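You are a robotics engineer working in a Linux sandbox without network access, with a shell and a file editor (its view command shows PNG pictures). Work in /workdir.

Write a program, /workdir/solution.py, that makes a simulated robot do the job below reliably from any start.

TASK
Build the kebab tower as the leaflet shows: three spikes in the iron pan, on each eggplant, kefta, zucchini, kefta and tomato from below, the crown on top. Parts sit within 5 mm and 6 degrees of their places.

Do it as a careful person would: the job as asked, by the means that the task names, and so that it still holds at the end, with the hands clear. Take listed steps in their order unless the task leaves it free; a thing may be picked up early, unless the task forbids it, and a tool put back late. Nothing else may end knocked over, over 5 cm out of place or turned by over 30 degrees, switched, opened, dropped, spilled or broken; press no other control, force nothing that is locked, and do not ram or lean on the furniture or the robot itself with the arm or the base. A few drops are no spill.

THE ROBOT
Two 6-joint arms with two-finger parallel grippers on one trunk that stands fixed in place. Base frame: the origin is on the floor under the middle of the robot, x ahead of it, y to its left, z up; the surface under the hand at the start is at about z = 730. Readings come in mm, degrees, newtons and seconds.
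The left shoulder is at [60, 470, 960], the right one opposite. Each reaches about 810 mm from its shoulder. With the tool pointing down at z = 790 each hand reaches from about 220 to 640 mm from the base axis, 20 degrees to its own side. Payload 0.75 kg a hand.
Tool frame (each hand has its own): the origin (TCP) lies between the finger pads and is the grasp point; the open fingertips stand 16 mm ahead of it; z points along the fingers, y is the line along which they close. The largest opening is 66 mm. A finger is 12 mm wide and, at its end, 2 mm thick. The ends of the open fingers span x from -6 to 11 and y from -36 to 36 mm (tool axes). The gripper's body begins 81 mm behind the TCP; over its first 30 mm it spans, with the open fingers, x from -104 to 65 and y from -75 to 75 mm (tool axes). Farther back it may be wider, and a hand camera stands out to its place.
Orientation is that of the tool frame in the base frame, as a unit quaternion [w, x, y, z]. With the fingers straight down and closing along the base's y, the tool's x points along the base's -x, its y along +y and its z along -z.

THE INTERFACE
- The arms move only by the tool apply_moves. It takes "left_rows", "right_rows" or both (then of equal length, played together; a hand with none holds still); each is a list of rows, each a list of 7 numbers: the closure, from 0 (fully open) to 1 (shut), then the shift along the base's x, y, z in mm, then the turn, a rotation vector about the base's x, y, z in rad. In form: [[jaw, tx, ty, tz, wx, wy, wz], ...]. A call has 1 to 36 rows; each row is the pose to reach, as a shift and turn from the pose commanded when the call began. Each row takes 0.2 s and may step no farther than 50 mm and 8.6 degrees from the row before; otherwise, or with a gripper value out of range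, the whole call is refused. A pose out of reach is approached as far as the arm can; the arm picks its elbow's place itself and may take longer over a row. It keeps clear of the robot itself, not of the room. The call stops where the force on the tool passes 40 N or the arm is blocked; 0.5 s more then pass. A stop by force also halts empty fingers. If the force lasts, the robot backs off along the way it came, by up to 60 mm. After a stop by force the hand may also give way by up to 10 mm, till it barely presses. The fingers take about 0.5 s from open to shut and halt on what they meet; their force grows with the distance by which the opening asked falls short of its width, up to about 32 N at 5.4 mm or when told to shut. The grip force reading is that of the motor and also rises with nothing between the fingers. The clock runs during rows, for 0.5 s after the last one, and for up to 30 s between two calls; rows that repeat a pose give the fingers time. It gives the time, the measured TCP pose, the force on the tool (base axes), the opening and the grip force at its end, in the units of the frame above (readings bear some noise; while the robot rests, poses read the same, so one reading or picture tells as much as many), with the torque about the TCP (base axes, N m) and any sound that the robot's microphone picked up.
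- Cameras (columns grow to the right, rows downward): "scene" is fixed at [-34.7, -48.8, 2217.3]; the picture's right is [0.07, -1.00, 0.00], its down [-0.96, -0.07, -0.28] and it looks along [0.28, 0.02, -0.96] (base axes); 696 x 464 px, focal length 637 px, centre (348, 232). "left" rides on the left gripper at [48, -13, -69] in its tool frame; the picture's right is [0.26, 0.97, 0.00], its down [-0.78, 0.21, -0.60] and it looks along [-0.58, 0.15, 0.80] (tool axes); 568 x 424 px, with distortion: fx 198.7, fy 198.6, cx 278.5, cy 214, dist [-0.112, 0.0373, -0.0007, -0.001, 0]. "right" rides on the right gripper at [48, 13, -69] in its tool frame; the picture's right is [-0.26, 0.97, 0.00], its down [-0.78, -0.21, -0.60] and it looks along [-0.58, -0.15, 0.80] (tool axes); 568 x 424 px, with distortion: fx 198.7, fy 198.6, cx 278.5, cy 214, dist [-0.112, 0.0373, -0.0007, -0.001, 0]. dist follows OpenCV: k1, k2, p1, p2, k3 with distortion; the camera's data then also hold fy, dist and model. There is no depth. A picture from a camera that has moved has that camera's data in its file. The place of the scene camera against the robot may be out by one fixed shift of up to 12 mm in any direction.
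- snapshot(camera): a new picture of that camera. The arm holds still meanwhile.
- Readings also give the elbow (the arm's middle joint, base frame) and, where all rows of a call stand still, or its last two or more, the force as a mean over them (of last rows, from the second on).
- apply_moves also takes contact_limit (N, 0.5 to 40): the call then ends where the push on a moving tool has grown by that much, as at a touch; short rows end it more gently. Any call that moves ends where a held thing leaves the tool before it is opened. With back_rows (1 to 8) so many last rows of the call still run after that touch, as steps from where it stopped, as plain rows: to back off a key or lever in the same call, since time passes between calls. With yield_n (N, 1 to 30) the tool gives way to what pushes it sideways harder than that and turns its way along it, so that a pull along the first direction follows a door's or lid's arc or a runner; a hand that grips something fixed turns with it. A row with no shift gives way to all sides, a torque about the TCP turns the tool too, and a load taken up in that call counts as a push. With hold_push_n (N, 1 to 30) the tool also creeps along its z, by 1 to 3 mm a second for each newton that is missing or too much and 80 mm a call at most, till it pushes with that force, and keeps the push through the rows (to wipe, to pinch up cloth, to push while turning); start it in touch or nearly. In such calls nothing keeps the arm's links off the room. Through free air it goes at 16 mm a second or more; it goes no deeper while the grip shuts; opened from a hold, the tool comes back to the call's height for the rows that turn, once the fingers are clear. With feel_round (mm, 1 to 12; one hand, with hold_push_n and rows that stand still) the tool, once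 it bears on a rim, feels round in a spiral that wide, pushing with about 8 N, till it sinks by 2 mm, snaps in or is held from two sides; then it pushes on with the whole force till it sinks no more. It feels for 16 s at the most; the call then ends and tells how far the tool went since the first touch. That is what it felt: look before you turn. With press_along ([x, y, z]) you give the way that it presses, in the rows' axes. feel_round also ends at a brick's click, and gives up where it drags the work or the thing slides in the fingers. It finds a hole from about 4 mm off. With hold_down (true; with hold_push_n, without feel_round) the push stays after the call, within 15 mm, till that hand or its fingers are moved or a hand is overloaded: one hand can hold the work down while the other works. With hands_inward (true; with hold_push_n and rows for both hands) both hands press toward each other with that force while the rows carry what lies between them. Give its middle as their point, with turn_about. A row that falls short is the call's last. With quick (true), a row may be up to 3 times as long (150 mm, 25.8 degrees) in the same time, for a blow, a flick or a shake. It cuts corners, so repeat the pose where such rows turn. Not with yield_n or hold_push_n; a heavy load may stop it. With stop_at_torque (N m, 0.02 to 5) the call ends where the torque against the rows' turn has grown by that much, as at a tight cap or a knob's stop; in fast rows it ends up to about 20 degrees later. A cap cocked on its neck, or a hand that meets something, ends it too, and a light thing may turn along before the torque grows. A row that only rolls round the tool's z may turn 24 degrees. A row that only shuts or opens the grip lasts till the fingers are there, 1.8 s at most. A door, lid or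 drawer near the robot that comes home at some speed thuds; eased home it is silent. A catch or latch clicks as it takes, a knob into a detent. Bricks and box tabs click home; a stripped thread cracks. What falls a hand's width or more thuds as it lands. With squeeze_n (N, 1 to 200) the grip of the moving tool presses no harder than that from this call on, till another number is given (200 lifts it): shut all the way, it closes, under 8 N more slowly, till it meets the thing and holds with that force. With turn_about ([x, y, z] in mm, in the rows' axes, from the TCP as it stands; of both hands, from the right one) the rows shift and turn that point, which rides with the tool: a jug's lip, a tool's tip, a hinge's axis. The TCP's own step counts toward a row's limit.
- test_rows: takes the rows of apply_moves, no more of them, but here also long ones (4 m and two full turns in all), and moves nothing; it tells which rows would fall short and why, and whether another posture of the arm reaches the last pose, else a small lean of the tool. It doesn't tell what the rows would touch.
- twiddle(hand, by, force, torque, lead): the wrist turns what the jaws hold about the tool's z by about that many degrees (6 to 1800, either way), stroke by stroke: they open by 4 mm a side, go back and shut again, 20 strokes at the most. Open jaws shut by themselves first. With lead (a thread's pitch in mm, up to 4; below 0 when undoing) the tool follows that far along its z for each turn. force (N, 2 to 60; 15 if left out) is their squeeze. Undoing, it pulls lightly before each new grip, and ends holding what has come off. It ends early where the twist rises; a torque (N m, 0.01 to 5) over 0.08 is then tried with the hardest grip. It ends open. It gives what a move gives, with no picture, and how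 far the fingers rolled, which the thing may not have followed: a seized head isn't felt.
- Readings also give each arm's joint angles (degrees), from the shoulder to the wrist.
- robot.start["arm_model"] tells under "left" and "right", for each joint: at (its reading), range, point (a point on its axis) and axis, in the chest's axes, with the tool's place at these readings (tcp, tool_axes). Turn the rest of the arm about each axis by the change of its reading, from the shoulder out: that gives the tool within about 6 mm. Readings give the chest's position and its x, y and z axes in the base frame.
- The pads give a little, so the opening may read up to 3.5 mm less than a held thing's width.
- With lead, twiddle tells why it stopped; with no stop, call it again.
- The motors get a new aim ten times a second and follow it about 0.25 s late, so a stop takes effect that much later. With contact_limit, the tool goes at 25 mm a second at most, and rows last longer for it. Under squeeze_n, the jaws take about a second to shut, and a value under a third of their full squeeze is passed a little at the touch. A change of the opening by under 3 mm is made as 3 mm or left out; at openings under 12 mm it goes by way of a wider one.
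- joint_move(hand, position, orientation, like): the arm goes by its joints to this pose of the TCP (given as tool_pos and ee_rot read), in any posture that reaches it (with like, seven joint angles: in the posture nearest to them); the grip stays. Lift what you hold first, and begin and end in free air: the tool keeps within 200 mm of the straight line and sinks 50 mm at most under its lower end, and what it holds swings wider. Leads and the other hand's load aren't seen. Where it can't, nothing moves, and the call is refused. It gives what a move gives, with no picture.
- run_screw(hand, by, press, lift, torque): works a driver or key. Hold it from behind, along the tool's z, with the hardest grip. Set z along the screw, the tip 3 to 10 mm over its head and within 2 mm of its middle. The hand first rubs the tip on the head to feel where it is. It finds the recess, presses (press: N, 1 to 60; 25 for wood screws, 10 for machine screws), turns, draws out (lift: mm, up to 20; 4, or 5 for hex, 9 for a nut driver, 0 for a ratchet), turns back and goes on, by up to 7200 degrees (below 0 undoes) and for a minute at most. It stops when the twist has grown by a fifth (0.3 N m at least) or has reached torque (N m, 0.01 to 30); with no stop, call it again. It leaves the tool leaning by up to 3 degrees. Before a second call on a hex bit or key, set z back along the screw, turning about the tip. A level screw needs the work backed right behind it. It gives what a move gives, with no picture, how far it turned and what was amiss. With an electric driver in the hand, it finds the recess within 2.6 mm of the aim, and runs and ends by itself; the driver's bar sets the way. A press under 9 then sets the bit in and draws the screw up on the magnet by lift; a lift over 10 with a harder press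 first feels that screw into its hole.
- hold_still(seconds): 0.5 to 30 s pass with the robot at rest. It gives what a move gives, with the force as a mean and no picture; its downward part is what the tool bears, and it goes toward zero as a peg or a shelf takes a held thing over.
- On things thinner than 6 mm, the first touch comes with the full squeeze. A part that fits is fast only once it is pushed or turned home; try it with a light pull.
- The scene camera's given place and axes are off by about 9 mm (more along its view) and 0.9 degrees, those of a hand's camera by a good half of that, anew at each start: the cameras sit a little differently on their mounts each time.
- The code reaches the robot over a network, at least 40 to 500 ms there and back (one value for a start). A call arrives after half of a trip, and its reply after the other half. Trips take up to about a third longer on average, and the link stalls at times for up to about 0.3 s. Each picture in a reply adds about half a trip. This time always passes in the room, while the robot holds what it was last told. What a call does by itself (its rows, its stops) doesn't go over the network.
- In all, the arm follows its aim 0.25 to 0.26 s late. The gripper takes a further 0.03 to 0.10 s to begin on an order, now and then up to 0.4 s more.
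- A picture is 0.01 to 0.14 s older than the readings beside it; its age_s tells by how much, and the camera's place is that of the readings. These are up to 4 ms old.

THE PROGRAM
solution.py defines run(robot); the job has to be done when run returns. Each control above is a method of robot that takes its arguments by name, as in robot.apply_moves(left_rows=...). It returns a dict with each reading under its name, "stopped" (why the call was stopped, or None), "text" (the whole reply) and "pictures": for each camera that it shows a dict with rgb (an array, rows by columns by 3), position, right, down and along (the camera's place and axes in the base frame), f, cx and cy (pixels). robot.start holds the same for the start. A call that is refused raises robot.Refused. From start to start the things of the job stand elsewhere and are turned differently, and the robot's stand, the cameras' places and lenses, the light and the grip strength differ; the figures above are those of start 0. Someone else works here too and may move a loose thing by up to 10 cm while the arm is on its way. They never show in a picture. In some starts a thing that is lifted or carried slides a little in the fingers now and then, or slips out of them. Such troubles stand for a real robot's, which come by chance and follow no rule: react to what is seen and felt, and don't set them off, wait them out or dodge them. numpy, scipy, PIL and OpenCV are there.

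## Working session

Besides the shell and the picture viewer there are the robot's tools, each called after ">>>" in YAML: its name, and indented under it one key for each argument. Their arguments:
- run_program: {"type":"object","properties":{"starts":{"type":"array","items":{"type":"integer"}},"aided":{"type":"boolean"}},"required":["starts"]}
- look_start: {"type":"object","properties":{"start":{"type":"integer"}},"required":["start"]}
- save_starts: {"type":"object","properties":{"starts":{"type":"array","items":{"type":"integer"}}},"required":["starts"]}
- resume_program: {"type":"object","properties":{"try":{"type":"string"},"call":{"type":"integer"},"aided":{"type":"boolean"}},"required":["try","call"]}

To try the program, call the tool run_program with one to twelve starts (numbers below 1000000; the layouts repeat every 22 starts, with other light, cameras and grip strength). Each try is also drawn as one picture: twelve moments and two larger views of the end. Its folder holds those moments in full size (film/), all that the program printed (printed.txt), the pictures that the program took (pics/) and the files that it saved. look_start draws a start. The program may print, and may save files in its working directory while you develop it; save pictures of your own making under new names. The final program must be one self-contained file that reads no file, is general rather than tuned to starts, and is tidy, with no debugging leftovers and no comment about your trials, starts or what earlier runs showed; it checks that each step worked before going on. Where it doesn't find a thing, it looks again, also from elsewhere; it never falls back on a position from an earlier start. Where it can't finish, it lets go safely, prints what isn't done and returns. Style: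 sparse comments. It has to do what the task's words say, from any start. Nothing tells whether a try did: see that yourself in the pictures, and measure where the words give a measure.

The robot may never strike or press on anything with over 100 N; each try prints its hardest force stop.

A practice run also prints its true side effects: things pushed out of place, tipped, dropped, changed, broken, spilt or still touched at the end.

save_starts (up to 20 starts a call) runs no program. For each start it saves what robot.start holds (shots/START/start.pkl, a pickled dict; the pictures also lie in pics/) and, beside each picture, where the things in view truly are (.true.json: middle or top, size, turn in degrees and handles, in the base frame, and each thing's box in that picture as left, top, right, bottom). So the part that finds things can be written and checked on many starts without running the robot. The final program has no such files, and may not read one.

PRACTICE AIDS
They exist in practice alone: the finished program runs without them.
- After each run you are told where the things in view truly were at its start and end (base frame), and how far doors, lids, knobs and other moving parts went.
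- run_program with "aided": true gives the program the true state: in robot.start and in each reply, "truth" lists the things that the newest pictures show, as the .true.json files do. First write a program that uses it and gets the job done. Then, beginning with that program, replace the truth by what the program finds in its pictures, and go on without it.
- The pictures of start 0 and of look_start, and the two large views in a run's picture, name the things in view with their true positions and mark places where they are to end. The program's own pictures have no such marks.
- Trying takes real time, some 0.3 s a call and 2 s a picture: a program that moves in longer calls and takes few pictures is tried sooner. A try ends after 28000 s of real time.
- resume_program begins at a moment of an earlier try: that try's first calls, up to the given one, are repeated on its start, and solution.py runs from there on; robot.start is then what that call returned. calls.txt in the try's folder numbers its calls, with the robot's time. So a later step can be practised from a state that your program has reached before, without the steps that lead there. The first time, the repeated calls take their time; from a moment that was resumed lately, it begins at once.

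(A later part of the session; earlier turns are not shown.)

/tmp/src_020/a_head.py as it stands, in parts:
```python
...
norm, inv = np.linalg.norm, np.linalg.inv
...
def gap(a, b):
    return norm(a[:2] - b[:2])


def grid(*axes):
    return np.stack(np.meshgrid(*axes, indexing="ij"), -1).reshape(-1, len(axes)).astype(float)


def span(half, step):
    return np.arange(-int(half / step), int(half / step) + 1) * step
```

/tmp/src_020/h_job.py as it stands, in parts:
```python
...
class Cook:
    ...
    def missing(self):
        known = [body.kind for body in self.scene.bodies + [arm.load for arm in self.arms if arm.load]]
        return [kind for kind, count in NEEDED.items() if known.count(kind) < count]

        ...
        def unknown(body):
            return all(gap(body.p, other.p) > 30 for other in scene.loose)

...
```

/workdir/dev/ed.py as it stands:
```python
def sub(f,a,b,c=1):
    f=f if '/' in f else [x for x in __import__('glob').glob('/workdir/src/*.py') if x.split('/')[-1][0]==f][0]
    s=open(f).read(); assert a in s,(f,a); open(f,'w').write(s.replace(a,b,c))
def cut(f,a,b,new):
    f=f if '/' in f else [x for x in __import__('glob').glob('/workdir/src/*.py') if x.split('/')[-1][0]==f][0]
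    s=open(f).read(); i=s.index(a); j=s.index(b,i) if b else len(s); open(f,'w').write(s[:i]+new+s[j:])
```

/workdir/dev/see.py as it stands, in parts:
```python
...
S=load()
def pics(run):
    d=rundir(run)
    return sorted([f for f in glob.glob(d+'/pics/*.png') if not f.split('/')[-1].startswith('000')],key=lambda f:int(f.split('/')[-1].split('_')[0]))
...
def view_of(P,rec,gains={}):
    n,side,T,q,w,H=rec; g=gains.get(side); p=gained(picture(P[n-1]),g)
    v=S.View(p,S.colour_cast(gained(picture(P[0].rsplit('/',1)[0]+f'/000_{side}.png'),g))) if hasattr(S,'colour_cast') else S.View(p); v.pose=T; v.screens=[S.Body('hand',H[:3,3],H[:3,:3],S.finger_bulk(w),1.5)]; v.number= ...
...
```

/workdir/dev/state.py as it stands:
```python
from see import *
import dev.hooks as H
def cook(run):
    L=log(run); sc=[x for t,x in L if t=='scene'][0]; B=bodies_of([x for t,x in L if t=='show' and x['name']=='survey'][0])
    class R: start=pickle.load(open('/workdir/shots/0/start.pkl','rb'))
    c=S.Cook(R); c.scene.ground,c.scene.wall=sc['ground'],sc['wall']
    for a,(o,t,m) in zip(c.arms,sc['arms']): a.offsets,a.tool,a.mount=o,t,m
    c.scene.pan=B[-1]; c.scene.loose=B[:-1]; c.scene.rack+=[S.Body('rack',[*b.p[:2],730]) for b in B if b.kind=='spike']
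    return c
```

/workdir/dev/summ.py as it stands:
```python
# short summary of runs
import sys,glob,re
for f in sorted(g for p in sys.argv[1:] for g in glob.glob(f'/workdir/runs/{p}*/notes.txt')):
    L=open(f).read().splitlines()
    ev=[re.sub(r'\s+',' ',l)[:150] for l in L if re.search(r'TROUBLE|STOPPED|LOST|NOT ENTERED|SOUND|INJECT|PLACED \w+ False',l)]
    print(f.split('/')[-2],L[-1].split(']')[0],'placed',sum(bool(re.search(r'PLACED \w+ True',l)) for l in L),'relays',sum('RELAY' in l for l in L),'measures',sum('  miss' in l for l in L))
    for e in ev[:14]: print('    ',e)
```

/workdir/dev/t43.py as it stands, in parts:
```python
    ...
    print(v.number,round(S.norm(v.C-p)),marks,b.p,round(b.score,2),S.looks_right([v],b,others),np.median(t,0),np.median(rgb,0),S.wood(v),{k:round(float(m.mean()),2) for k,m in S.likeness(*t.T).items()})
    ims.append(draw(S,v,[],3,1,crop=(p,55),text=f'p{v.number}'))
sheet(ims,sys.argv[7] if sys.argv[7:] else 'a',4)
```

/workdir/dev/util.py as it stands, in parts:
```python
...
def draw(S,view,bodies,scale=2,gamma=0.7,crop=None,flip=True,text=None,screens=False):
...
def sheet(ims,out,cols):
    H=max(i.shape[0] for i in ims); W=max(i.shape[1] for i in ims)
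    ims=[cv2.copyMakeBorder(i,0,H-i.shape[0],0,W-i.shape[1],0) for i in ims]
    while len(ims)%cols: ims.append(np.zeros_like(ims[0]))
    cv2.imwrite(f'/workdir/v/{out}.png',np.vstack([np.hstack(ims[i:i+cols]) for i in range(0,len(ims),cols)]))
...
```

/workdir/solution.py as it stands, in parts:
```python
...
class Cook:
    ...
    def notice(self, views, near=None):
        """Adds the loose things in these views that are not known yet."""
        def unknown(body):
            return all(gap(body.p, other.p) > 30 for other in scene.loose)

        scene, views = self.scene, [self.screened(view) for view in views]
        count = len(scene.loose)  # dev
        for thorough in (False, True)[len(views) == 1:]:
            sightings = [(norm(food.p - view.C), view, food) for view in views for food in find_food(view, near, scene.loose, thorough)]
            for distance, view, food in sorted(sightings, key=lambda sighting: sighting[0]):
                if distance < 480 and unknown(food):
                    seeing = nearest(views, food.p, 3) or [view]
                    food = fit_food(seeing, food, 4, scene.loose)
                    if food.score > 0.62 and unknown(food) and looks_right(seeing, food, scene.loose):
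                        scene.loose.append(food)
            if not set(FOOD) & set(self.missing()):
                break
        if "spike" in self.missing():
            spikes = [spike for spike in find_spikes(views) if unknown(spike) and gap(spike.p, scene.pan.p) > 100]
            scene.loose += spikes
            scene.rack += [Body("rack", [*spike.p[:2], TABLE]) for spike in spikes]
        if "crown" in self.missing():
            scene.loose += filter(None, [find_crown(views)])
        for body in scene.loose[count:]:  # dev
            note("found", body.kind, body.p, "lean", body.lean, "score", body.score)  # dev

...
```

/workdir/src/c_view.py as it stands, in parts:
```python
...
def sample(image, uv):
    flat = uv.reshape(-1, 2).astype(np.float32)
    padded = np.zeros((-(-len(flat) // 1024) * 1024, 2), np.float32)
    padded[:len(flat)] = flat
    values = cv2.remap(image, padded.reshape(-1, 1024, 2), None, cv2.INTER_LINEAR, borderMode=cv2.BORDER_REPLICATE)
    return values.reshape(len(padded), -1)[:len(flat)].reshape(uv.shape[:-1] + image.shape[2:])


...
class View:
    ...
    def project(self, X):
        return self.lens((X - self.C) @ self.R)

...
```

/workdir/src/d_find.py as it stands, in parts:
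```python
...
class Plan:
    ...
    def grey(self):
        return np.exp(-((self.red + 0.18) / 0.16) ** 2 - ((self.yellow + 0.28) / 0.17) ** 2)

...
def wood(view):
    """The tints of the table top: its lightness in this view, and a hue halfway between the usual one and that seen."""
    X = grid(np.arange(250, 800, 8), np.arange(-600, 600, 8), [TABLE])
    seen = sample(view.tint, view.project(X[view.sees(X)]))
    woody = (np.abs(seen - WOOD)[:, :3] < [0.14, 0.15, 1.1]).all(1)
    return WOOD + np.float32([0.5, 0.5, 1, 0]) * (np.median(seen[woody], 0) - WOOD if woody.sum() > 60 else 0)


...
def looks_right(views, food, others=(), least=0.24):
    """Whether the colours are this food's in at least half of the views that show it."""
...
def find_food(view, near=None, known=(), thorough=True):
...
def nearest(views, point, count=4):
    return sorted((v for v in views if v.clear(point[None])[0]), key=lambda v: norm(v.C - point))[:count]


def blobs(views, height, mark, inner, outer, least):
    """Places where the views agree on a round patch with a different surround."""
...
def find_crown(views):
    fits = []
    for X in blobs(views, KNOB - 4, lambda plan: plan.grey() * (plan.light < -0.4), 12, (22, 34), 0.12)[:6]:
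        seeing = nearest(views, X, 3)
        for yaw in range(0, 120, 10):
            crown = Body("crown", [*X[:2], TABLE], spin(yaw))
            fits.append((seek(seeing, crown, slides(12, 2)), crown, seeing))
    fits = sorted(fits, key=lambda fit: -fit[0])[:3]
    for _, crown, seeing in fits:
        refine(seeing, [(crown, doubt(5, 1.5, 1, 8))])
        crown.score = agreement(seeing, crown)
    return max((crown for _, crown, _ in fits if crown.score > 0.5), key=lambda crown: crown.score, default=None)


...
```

```bash
cd /workdir && python3 dev/summ.py 026 | cut -c1-170 | head -40; grep -n -B14 -A12 "STOPPED" runs/026_start2241/notes.txt | cut -c1-230; grep -n -B8 -A2 "TROUBLE the left" runs/026_start2241/notes.txt runs/026_start2203/notes.txt | cut -d- -f3- | cut -c1-200
```

```text
026_start2203 [c607 p272 127s placed 19 relays 0 measures 77
     [c126 p56 50s] SOUND ['heard: thud']
     [c369 p171 81s] TROUBLE this grip does not suit the kefta as it lies
     [c411 p187 85s] TROUBLE the left arm does not reach so far
     [c452 p203 90s] PLACED tomato False [0. 0. 0.] 0.56 0.33
     [c523 p235 102s] TROUBLE the crown is not where it was
     [c555 p249 106s] PLACED crown False [ 2.11 2.7 -0.12] 0.75 0.35
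     [c555 p249 114s] TROUBLE no crown is to be seen
     [c587 p263 118s] PLACED crown False [-0.17 -1.11 -0.88] 0.9 0.32
026_start2205 [c486 p213 105s placed 19 relays 2 measures 67
     [c38 p16 40s] TROUBLE this grip does not suit the tomato as it lies
     [c150 p65 58s] SOUND ['heard: thud']
     [c440 p193 99s] TROUBLE this grip does not suit the tomato as it lies
026_start2216 [c438 p193 92s placed 19 relays 0 measures 61
026_start2224 [c446 p193 82s placed 19 relays 0 measures 61
026_start2237 [c465 p204 90s placed 19 relays 1 measures 65
026_start2241 [c574 p250 144s placed 19 relays 1 measures 72
     [c446 p197 109s] TROUBLE the left arm does not reach so far
     [c486 p213 114s] PLACED tomato False [0. 0. 0.] 0.25 0.49
     [c518 p227 130s] STOPPED right stopped in row 5 (right hand): the held thing left the tool; the commanded pose is now the measured one 510.99 ["right 
     [c518 p227 130s] TROUBLE the right arm stopped short (stopped in row 5 (right hand): the held thing left the tool; the commanded pose is now the measu
     [c519 p227 130s] LOST crown [ 649.47 -567.29 855.95]
     [c554 p241 133s] PLACED crown False [ 0.56 1.09 -0.26] 0.71 0.29
026_start2246 [c464 p205 84s placed 19 relays 0 measures 67
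026_start2271 [c474 p208 97s placed 19 relays 1 measures 66
026_start2274 [c459 p207 106s placed 19 relays 0 measures 68
026_start27 [c481 p212 107s placed 19 relays 1 measures 68
424-[c504 p222 128s]   stages 1
425-[c504 p222 128s]   in hand 0 [-1.09 -0.78  7.93] [-0.63 -0.63  0.94] lean 1.27 score 0.87 width 36.5
426-[c504 p222 128s]   measure side shift [1.31 0.01 1.8 ] base moved [-0.26  0.23 -0.1 ] lean 1.62 0.98 scores [0.87 0.95 0.75 0.69]
427-[c504 p222 128s]   miss [-0.65  2.3  44.4 ] above 59.5 force [0.7, 1.1, 2.4]
428-[c505 p222 128s]   lowered 28.56 short 0.96
429-[c509 p224 129s]   PLACED tomato True [0. 0. 0.] 0.98 0.97
430-[c509 p224 129s] FETCH crown 3 [ 645.5  -563.4   729.37] costs [3.2]
431-[c509 p224 129s]   pick right heading -19.22 tilt 30.0 rise 0.0
432-[c511 p225 129s]   confirm crown [-0.05 -1.16 -0.52] lean 0.51 score 0.92
433-[c513 p226 129s]   confirm crown [ 0.19  0.18 -0.66] lean 0.76 score 0.87
434-[c515 p226 129s]   gripped 27.0 of 27.0  miss [ 0.58 -0.84 -0.96] 25.0
435-[c517 p227 129s]   stages 1
436-[c517 p227 129s]   in hand 0 [16.04  0.12 33.2 ] [-0.45  0.08  0.03] lean 0.68 score 0.81 width 27.0
437-[c517 p227 129s]   approach cost 0.83 height 0.0 heading 42.32 [42.08 26.06 81.69 -1.31 44.89 -2.71]
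438:[c518 p227 130s] STOPPED right stopped in row 5 (right hand): the held thing left the tool; the commanded pose is now the measured one 510.99 ["right joints allow a turn about the tool's z of: [160.0, -190.0]", 'stopped in row
439-[c518 p227 130s] TROUBLE the right arm stopped short (stopped in row 5 (right hand): the held thing left the tool; the commanded pose is now the measured one)
440-[c519 p227 130s] LOST crown [ 649.47 -567.29  855.95]
441-[c554 p241 133s]   PLACED crown False [ 0.56  1.09 -0.26] 0.71 0.29
442-[c554 p241 142s] found crown [ 641.76 -578.44  729.76] lean 0.39 score 0.9
443-[c554 p241 142s] FETCH crown 3 [ 641.76 -578.44  729.76] costs [8.81]
444-[c554 p241 142s]   pick right heading -58.86 tilt 30.0 rise 0.0
445-[c556 p242 142s]   confirm crown [ 0.7  -0.71 -1.06] lean 0.19 score 0.93
446-[c558 p243 142s]   confirm crown [ 0.12 -0.33 -0.13] lean 0.46 score 0.86
447-[c560 p243 142s]   gripped 27.0 of 27.0  miss [ 0.56 -0.39  1.33] 23.9
448-[c562 p244 143s]   stages 1
449-[c562 p244 143s]   in hand 0 [16.59  0.1  31.21] [0.11 0.09 0.31] lean 0.75 score 0.91 width 27.0
450-[c562 p244 143s]   approach cost 2.46 height 0.0 heading 6.33 [ 48.82  30.75  74.19 -25.08  56.97  50.1 ]
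[c441 p195 109s]   stages 1
[c441 p195 109s]   in hand 0 [2.34 0.22 7.73] [-0.1  -0.    0.13] lean 0.38 score 0.96 width 37.2
[c441 p195 109s]   measure side shift [ 0.54 -0.77 -0.11] base moved [ 2.55 -3.22  0.1 ] lean 0.41 0.21 scores [0.97 0.78 0.83 0.67]
[c441 p195 109s]   miss [-2.68  6.43 54.07] above 59.5 force [-4.9, 8.3, -0.4]
[c444 p197 109s]   stages 1
[c444 p197 109s]   in hand 0 [2.98 0.3  8.22] [0.6  0.08 0.53] lean 0.79 score 0.97 width 36.5
[c444 p197 109s]   measure side shift [ 0.98 -0.65  0.77] base moved [0.14 0.1  0.02] lean 0.88 0.25 scores [0.99 0.69 0.77 0.85]
[c444 p197 109s]   miss [-0.48  1.39 47.54] above 59.5 force [5.3, -7.3, 1.3]
runs/026_start2241/notes.txt:400:[c446 p197 109s] TROUBLE the left arm does not reach so far
[c447 p197 109s]   approach cost 9.01 height 0.0 heading -131.08 [-28.11  44.5   92.57 -44.14  61.65 131.21]
[c449 p198 109s]   stages 1

[c406 p185 85s]   stages 1
[c406 p185 85s]   in hand 0 [3.15 0.37 8.15] [ 0.08  0.58 -0.47] lean 5.81 score 0.96 width 36.4
[c406 p185 85s]   measure side shift [ 0.95 -2.54 -3.41] base moved [-2.51 -4.49 -0.22] lean 6.47 0.65 scores [0.98 0.88 0.77 0.83]
[c406 p185 85s]   miss [ 5.62  3.11 67.56] above 59.5 force [13.9, -10.8, -0.3]
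[c409 p187 85s]   stages 1
[c409 p187 85s]   in hand 0 [2.95 0.32 8.62] [-0.14 -0.09  0.34] lean 2.3 score 0.97 width 36.4
[c409 p187 85s]   measure side shift [ 1.21 -1.67 -0.37] base moved [-0.13 -0.35  0.12] lean 2.61 0.56 scores [1.   0.88 0.85 0.92]
[c409 p187 85s]   miss [ 0.85 -0.09 57.17] above 59.5 force [3.6, -3.2, 1.8]
runs/026_start2203/notes.txt:379:[c411 p187 85s] TROUBLE the left arm does not reach so far
[c412 p187 85s]   approach cost 9.12 height 0.0 heading 46.53 [ -58.5    45.78   91.48   46.51   63.47 -130.9 ]
[c415 p188 86s]   stages 1
```

```bash
cd /workdir/dev && grep -n "crown" ../runs/026_start2203/notes.txt | cut -c1-160 | head -12; grep -n -B7 -A3 "does not suit" ../runs/026_start2205/notes.txt ../runs/026_start2203/notes.txt | cut -d- -f3- | cut -c1-190; cat > t49.py <<'E'
from state import *
run=sys.argv[1]; P=pics(run); X=[x for t,x in log(run) if t=='show' and x['name']=='survey']; x=X[int(sys.argv[2])]; p=np.array(list(map(float,sys.argv[3:5]))+[730]); V=[view_of(P,r) for r in x['views']]
B=S.blobs(V,S.KNOB-4,lambda plan: plan.grey()*(plan.light<-.4),12,(22,34),.05); print([(b[:2],round(S.gap(b,p))) for b in B[:14]])
c=S.find_crown(V); print(c and (c.p,c.score)); ims=[]
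for v in S.nearest(V,p+28*S.UP,4):
    t=S.sample(v.tint,v.project(p+S.grid(S.span(7,2),S.span(7,2),[33])))-S.wood(v); print(v.number,round(S.norm(v.C-p)),np.median(t,0),S.wood(v)); ims.append(draw(S,v,[],3,1,crop=(p,65),text=f'p{v.number}'))
sheet(ims,'a',4)
E
```

```text
24:[c34 p14 35s] found crown [ 717.23 -352.48  732.23] lean 0.14 score 0.87
388:[c452 p203 96s] found crown [ 718.2  -352.36  731.27] lean 0.26 score 0.85
451:[c521 p234 102s] FETCH crown 3 [ 718.2  -352.36  731.27] costs [12.14]
453:[c523 p235 102s]   confirm crown [6.08 9.61 0.13] lean 0.33 score 0.23
454:[c523 p235 102s] TROUBLE the crown is not where it was
455:[c555 p249 106s]   PLACED crown False [ 2.11  2.7  -0.12] 0.75 0.35
456:[c555 p249 114s] TROUBLE no crown is to be seen
457:[c587 p263 118s]   PLACED crown False [-0.17 -1.11 -0.88] 0.9 0.32
458:[c587 p263 125s] found crown [ 759.59 -297.23  731.87] lean 0.41 score 0.81
459:[c587 p263 125s] FETCH crown 3 [ 759.59 -297.23  731.87] costs [18.78]
461:[c589 p264 125s]   confirm crown [-2.1  -0.78  1.85] lean 0.32 score 0.8
462:[c591 p265 125s]   confirm crown [-0.5  -0.46 -0.25] lean 0.44 score 0.83
[c34 p14 36s] found spike [ 490.63 -281.64  734.12] lean 0.24 score 0.87
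[c34 p14 36s] found spike [ 488.4  -226.62  734.01] lean 0.27 score 0.85
[c34 p14 36s] found crown [ 631.79 -426.77  731.13] lean 0.19 score 0.88
[c34 p14 39s] RELAY 0 [589.09  98.27 744.75] [ 340. -100.  745.] 55.84
[c34 p14 39s]   pick left heading -85.39 tilt 35.0 rise 0.0
[c36 p15 39s]   confirm tomato [-0.46 -0.6  -1.59] lean 2.8 score 0.95
[c38 p16 40s]   confirm tomato [-0.54  1.59  1.85] lean 6.62 score 0.92
../runs/026_start2205/notes.txt:29:[c38 p16 40s] TROUBLE this grip does not suit the tomato as it lies
[c38 p16 42s] RELAY 0 [588.09  99.26 745.01] [560. 180. 753.] 85.05
[c38 p16 42s]   pick left heading -87.48 tilt 55.0 rise 0.0
[c41 p17 42s]   confirm tomato [ 0.56 -1.44 -1.45] lean 4.58 score 0.94

[c432 p190 98s]   miss [-0.18 -0.34 42.4 ] above 59.5 force [0.7, -1.8, 2.9]
[c433 p190 98s]   lowered 26.5 short -0.16
[c437 p192 98s]   PLACED tomato True [0. 0. 0.] 0.25 0.94
[c437 p192 98s] FETCH tomato 2 [297.85 374.83 744.99] costs [24.02]
[c437 p192 98s]   pick left heading 95.47 tilt 45.0 rise 0.0
[c440 p193 98s]   confirm tomato [ 0.04 -0.62  0.36] lean 3.28 score 0.99
[c440 p193 99s] found zucchini [357.48 333.39 755.56] lean 71.38 score 0.66
../runs/026_start2205/notes.txt:394:[c440 p193 99s] TROUBLE this grip does not suit the tomato as it lies
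[c440 p193 99s] FETCH tomato 2 [297.89 374.22 745.35] costs [33.68]
[c440 p193 99s]   pick left heading -117.3 tilt 40.0 rise 0.0
[c443 p194 100s]   confirm tomato [ 0.59  0.63 -0.58] lean 1.74 score 1.0

[c362 p168 80s]   measure side shift [-0.12 -0.04  0.04] base moved [-0.79 -0.44 -0.04] lean 0.43 0.3 scores [0.74 0.89 0.84 0.84]
[c362 p168 80s]   miss [ 1.01 -0.21 68.31] above 83.5 force [-0.1, 0.7, 3.6]
[c363 p168 80s]   lowered 52.08 short 0.51
[c367 p170 80s]   PLACED kefta True [0. 0. 0.] 0.3 0.81
[c367 p170 80s] FETCH kefta 1 [ 352.21 -252.84  748.08] costs [17.34]
[c367 p170 80s]   pick right heading -42.52 tilt 35.0 rise 5.23
[c369 p171 81s]   confirm kefta [-1.94 -0.35  1.69] lean 25.79 score 0.97
../runs/026_start2203/notes.txt:344:[c369 p171 81s] TROUBLE this grip does not suit the kefta as it lies
[c369 p171 81s] FETCH kefta 1 [ 350.26 -253.2   749.77] costs [15.44]
[c369 p171 81s]   pick right heading -137.0 tilt 35.0 rise 0.0
[c372 p172 81s]   confirm kefta [ 1.43  0.29 -0.66] lean 21.76 score 0.94
```

```bash
cd /workdir/dev && python3 t49.py 026_start2203 2 758 -298 && cp ../v/a.png ../v/b.png && python3 - <<'E'
from state import *
run='026_start2205'; P=pics(run); r=[r for t,x in log(run) if t=='show' for r in x['views'] if r[0]==193][0]; v=view_of(P,r)
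F=[f for f in S.find_food(v)]; print([(f.kind,f.p,f.score,f.lean) for f in F])
im=draw(S,v,F,1.5,1); g=cv2.resize((v.tint[::-1,::-1,3]*255).astype(np.uint8),im.shape[1::-1]); b=cv2.imread('/workdir/v/b.png')
top=np.hstack([im,cv2.merge([g,g,g])]); cv2.imwrite('/workdir/v/a.png',np.vstack([top,cv2.copyMakeBorder(b,0,0,0,top.shape[1]-b.shape[1],0)]))
E
grep -c "found" ../runs/02[56]*/notes.txt; for f in ../runs/02[56]*/notes.txt; do grep -H "found" $f | grep -v "p14 " | awk '$NF<0.8' | cut -c9-150; done
```

```text
[(array([523., -70.]), 327), (array([513.,  80.]), 450), (array([471.,  20.]), 428), (array([761., 268.]), 566), (array([ 241., -476.]), 547), (array([279.,  -8.]), 560), (array([ 285., -340.]), 475), (array([ 767., -292.]), 11), (array([277., 246.]), 726), (array([ 281., -210.]), 485), (array([743.,  60.]), 358), (array([ 283., -186.]), 488), (array([277., 484.]), 918), (array([ 237., -414.]), 534)]
None
249 447 [-0.1  -0.24 -1.13  0.  ] [0.21 0.33 4.35 0.  ]
240 622 [-0.11 -0.22 -1.16  0.  ] [0.2  0.31 4.98 0.  ]
239 693 [-0.1  -0.23 -1.18  0.  ] [0.21 0.32 5.01 0.  ]
241 694 [ 0.48 -0.12 -0.54  0.  ] [0.21 0.34 4.84 0.  ]
[('tomato', array([297.88, 374.24, 745.31]), np.float64(1.0), np.float64(3.1026215379186457)), ('zucchini', array([361.23, 334.87, 754.36]), np.float64(0.6507508120726828), np.float64(73.81329592461087))]
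../runs/025_start2201/notes.txt:20
../runs/025_start2204/notes.txt:20
../runs/025_start2211/notes.txt:23
../runs/025_start2244/notes.txt:20
../runs/025_start2253/notes.txt:21
../runs/025_start2262/notes.txt:20
../runs/025_start2280/notes.txt:20
../runs/025_start27/notes.txt:38
../runs/026_start2203/notes.txt:25
../runs/026_start2205/notes.txt:21
../runs/026_start2216/notes.txt:20
../runs/026_start2224/notes.txt:20
../runs/026_start2237/notes.txt:20
../runs/026_start2241/notes.txt:23
../runs/026_start2246/notes.txt:20
../runs/026_start2271/notes.txt:20
../runs/026_start2274/notes.txt:20
../runs/026_start27/notes.txt:20
025_start2211/notes.txt:[c157 p72 55s] found eggplant [377.67 291.2  748.01] lean 14.94 score 0.64
025_start2211/notes.txt:[c248 p114 70s] found eggplant [742.29 135.99 745.29] lean 14.49 score 0.77
026_start2205/notes.txt:[c440 p193 99s] found zucchini [357.48 333.39 755.56] lean 71.38 score 0.66
```

View /workdir/v/a.png

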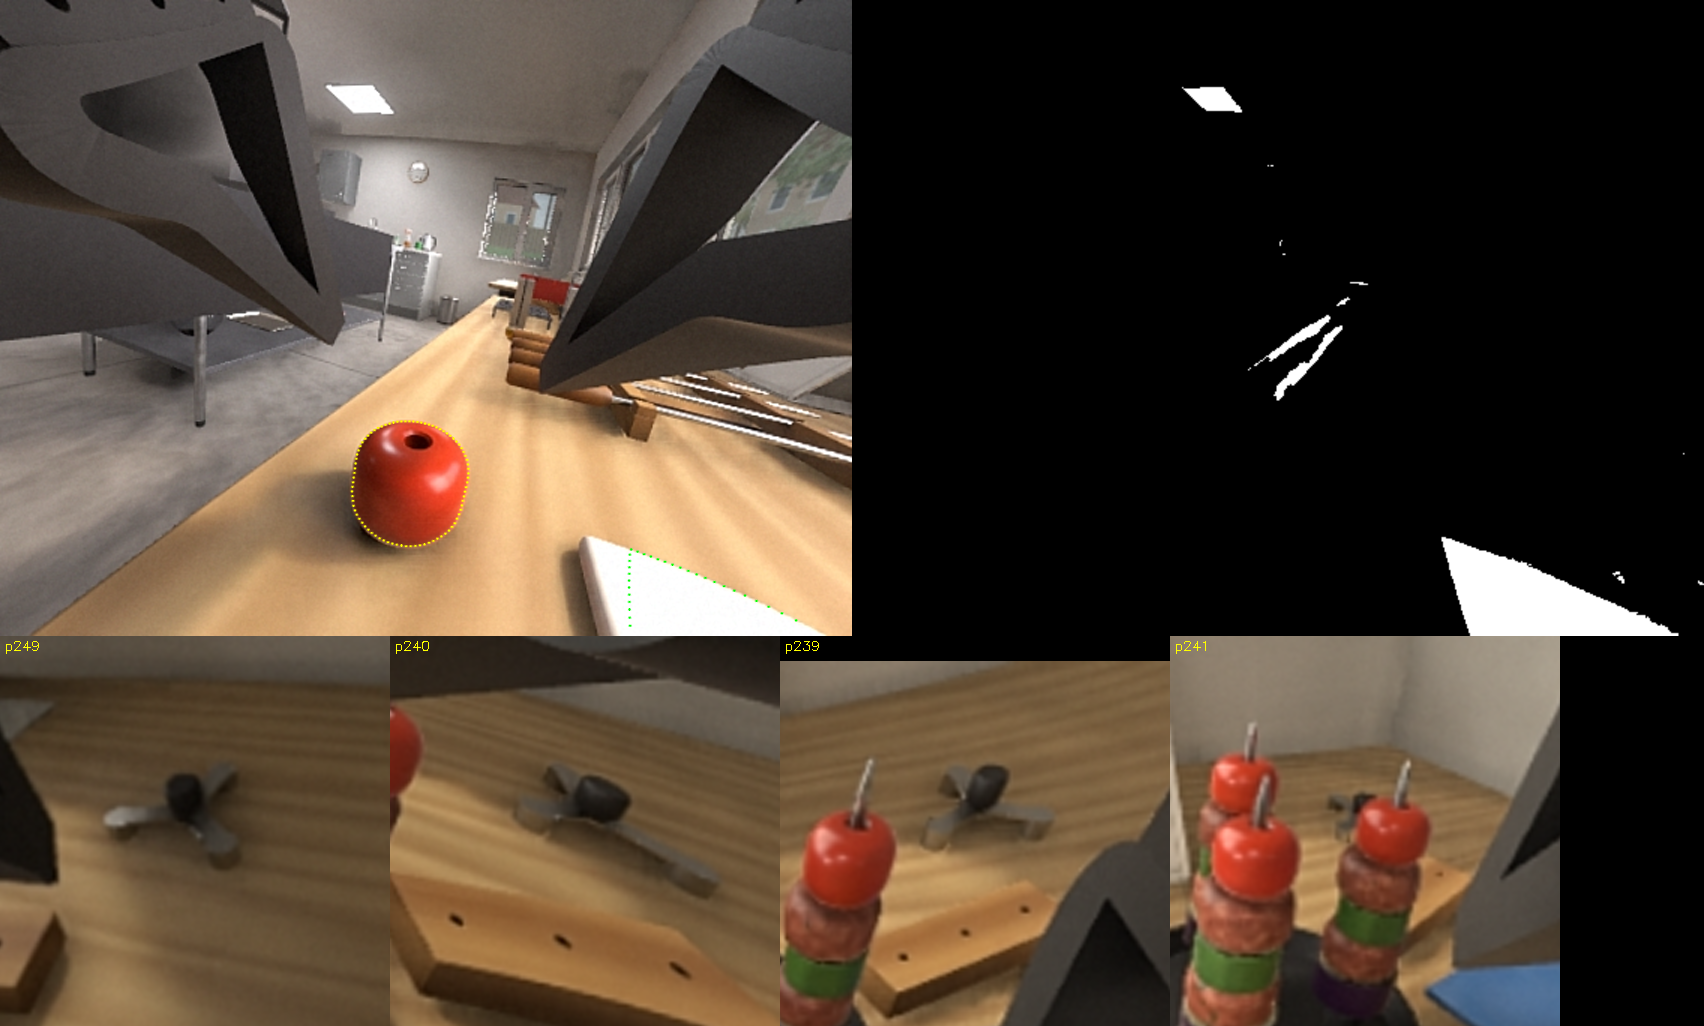

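```bash
cd /workdir/dev && python3 - <<'E'
from ed import *
sub('h','''                    if food.score > 0.62 and unknown(food) and looks_right(seeing, food, scene.loose):
''','''                    least = 0.62 if food.kind in self.missing() else 0.8
                    if food.score > least and unknown(food) and looks_right(seeing, food, scene.loose):
''')
sub('d','12, (22, 34), 0.12)[:6]','12, (22, 34), 0.07)[:14]')
E
python3 t49.py 026_start2203 2 758 -298 | sed -n 2p; cat x4.py x5.py x6.py; python3 summ.py 018 | cut -c1-150 | head -70
```

```text
(array([ 760.45, -296.38,  732.32]), np.float64(0.8147575814282961))
# fault injection: drop the load part-way through a carry
DROPS = {}
_drive = Cook.drive
def drive(self, arm, goal):
    kind = arm.load and arm.load.kind
    if not hasattr(self, "rng"):
        self.rng, self.carries = np.random.default_rng(int(arm.robot.start["pictures"]["scene"]["rgb"].sum())), Counter()
    if kind and gap(goal[:3, 3], self.scene.pan.p) < 110:
        self.carries[kind] += 1
        if self.carries[kind] in DROPS.get(kind, ()):
            other = self.other(arm)
            route = self.scene.route(arm, goal, balls(other, other.q, other.width, other.load))
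            path = np.vstack([arm.sweep(a, b) for a, b in zip(route, route[1:]) if norm(a - b) > 1e-4])
            arm.play(path[:self.rng.integers(1, len(path))])
            note("INJECT drop", kind, arm.load.p)
            arm.grip(arm.width + 9)
            raise Trouble("the held thing left the tool")
    return _drive(self, arm, goal)
Cook.drive = drive
DROPS.update(spike=(1, 3, 5))
LAYERS_DONE = 0
def build(self):
    self.prepare()
    order = list(np.argsort(-norm(self.scene.pan.at(CORNERS) - SHOULDERS["right"], axis=1)))
    for done in range(3):
        self.add("spike", order[done:])
Cook.build = build
DROPS.update(eggplant=(2,), kefta=(2, 6), zucchini=(1,), tomato=(2,), crown=(1,))
018_start1 [c555 p235 253s placed 0 relays 2 measures 0
     [c43 p17 34s] INJECT drop spike [524.01 -2.01 817.69]
     [c44 p17 34s] TROUBLE the held thing left the tool
     [c45 p17 34s] LOST spike [525.75 -0.33 818.86]
     [c79 p31 40s] PLACED spike False [-1.65 1.54 -7.45] 0.56 [0.22 0.22 0.12]
     [c119 p48 60s] TROUBLE the spike is not to be made out in the hand
     [c144 p57 72s] TROUBLE the spike is not to be made out in the hand
     [c187 p73 79s] PLACED spike False [-2.89 -0.76 -5.37] 0.78 [0.33 0.26 0.14]
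     [c217 p87 106s] TROUBLE no hand can bring the spike to its place
     [c249 p101 112s] PLACED spike False [ 0.49 2.38 -4.74] 0.56 [0.14 0.18 0.16]
     [c279 p115 136s] TROUBLE no hand can bring the spike to its place
     [c311 p129 141s] PLACED spike False [-2.62 -2.24 -5.63] 1.26 [0.2 0.27 0.19]
     [c341 p143 167s] TROUBLE no hand can bring the spike to its place
     [c373 p157 173s] PLACED spike False [-4.62 2.8 -2.87] 1.68 [0.33 0.14 0.12]
     [c403 p171 196s] TROUBLE no hand can bring the spike to its place
018_start2 [c481 p213 234s placed 0 relays 0 measures 0
     [c43 p17 34s] INJECT drop spike [541.37 -66.46 811.98]
     [c44 p17 34s] TROUBLE the held thing left the tool
     [c45 p17 34s] LOST spike [542.5 -65.15 812.75]
     [c79 p31 40s] PLACED spike False [-3.24 3.31 -6.19] 0.46 [0.23 0.28 0.22]
     [c109 p45 61s] TROUBLE no hand can bring the spike to its place
     [c141 p59 66s] PLACED spike False [-3.69 0.34 -6.01] 0.93 [0.21 0.27 0.19]
     [c171 p73 86s] TROUBLE no hand can bring the spike to its place
     [c203 p87 91s] PLACED spike False [-3.65 1.31 -4.4 ] 0.75 [0.31 0.28 0.22]
     [c233 p101 116s] TROUBLE no hand can bring the spike to its place
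     [c265 p115 123s] PLACED spike False [-1.15 -0.38 -7.46] 1.02 [0.23 0.26 0.27]
     [c295 p129 146s] TROUBLE no hand can bring the spike to its place
     [c327 p143 152s] PLACED spike False [-1.39 -0.72 -7.79] 0.86 [0.27 0.21 0.29]
     [c357 p157 175s] TROUBLE no hand can bring the spike to its place
     [c389 p171 181s] PLACED spike False [-3.31 2.67 -6.44] 0.93 [0.25 0.2 0.27]
018_start3 [c481 p213 245s placed 0 relays 0 measures 0
     [c43 p17 37s] INJECT drop spike [621.01 -61.42 849.55]
     [c44 p17 37s] TROUBLE the held thing left the tool
     [c45 p17 37s] LOST spike [621.78 -60.36 849.59]
     [c79 p31 43s] PLACED spike False [-1.95 0.87 -6.88] 0.6 [0.42 0.27 0.17]
     [c109 p45 64s] TROUBLE no hand can bring the spike to its place
     [c141 p59 69s] PLACED spike False [-3.31 0.7 -6.85] 1.28 [0.31 0.35 0.18]
     [c171 p73 91s] TROUBLE no hand can bring the spike to its place
     [c203 p87 96s] PLACED spike False [-2.6 1.99 -6.72] 0.13 [0.25 0.28 0.26]
     [c233 p101 124s] TROUBLE no hand can bring the spike to its place
     [c265 p115 130s] PLACED spike False [-2.95 2. -6.56] 0.9 [0.25 0.21 0.23]
     [c295 p129 155s] TROUBLE no hand can bring the spike to its place
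     [c327 p143 160s] PLACED spike False [ 0.45 -0.21 1.12] 0.67 [0.09 0.12 0.09]
     [c357 p157 185s] TROUBLE no hand can bring the spike to its place
     [c389 p171 191s] PLACED spike False [-0.9 1.01 -8.41] 0.69 [0.27 0.26 0.33]
018_start4 [c481 p213 232s placed 0 relays 0 measures 0
     [c43 p17 34s] INJECT drop spike [556.74 -26.59 875.87]
     [c44 p17 34s] SOUND ['heard: thud']
     [c44 p17 34s] TROUBLE the held thing left the tool
     [c45 p17 34s] LOST spike [556.74 -26.39 876.17]
     [c79 p31 39s] PLACED spike False [-0.01 0.19 1.1 ] 0.94 [0.15 0.17 0.26]
     [c109 p45 59s] TROUBLE no hand can bring the spike to its place
     [c141 p59 64s] PLACED spike False [ 0.52 -0.14 -0.45] 0.35 [0.15 0.14 0.18]
     [c171 p73 85s] TROUBLE no hand can bring the spike to its place
     [c203 p87 91s] PLACED spike False [-1.18 1.11 -2.33] 0.24 [0.21 0.18 0.22]
     [c233 p101 116s] TROUBLE no hand can bring the spike to its place
     [c265 p115 122s] PLACED spike False [-0.37 -1.83 -1.6 ] 0.14 [0.12 0.28 0.18]
     [c295 p129 143s] TROUBLE no hand can bring the spike to its place
     [c327 p143 149s] PLACED spike False [ 0.2 -0.61 -3.46] 0.34 [0.23 0.26 0.17]
     [c357 p157 175s] TROUBLE no hand can bring the spike to its place
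018_start5 [c688 p301 284s placed 2 relays 2 measures 6
     [c43 p17 37s] INJECT drop spike [507.43 -82.46 801.25]
     [c44 p17 37s] TROUBLE the held thing left the tool
     [c45 p17 37s] LOST spike [508.78 -80.31 801.76]
     [c79 p31 43s] PLACED spike False [-3.27 3.22 -5.94] 1.31 [0.28 0.22 0.14]
     [c142 p59 72s] INJECT drop spike [482.2 -93.95 805.24]
     [c143 p59 72s] TROUBLE the held thing left the tool
     [c144 p59 72s] LOST spike [483.86 -92.59 805.77]
     [c178 p73 76s] PLACED spike False [-3.42 0.38 -4.66] 0.58 [0.25 0.18 0.14]
     [c247 p103 107s] TROUBLE no spike is to be seen
```

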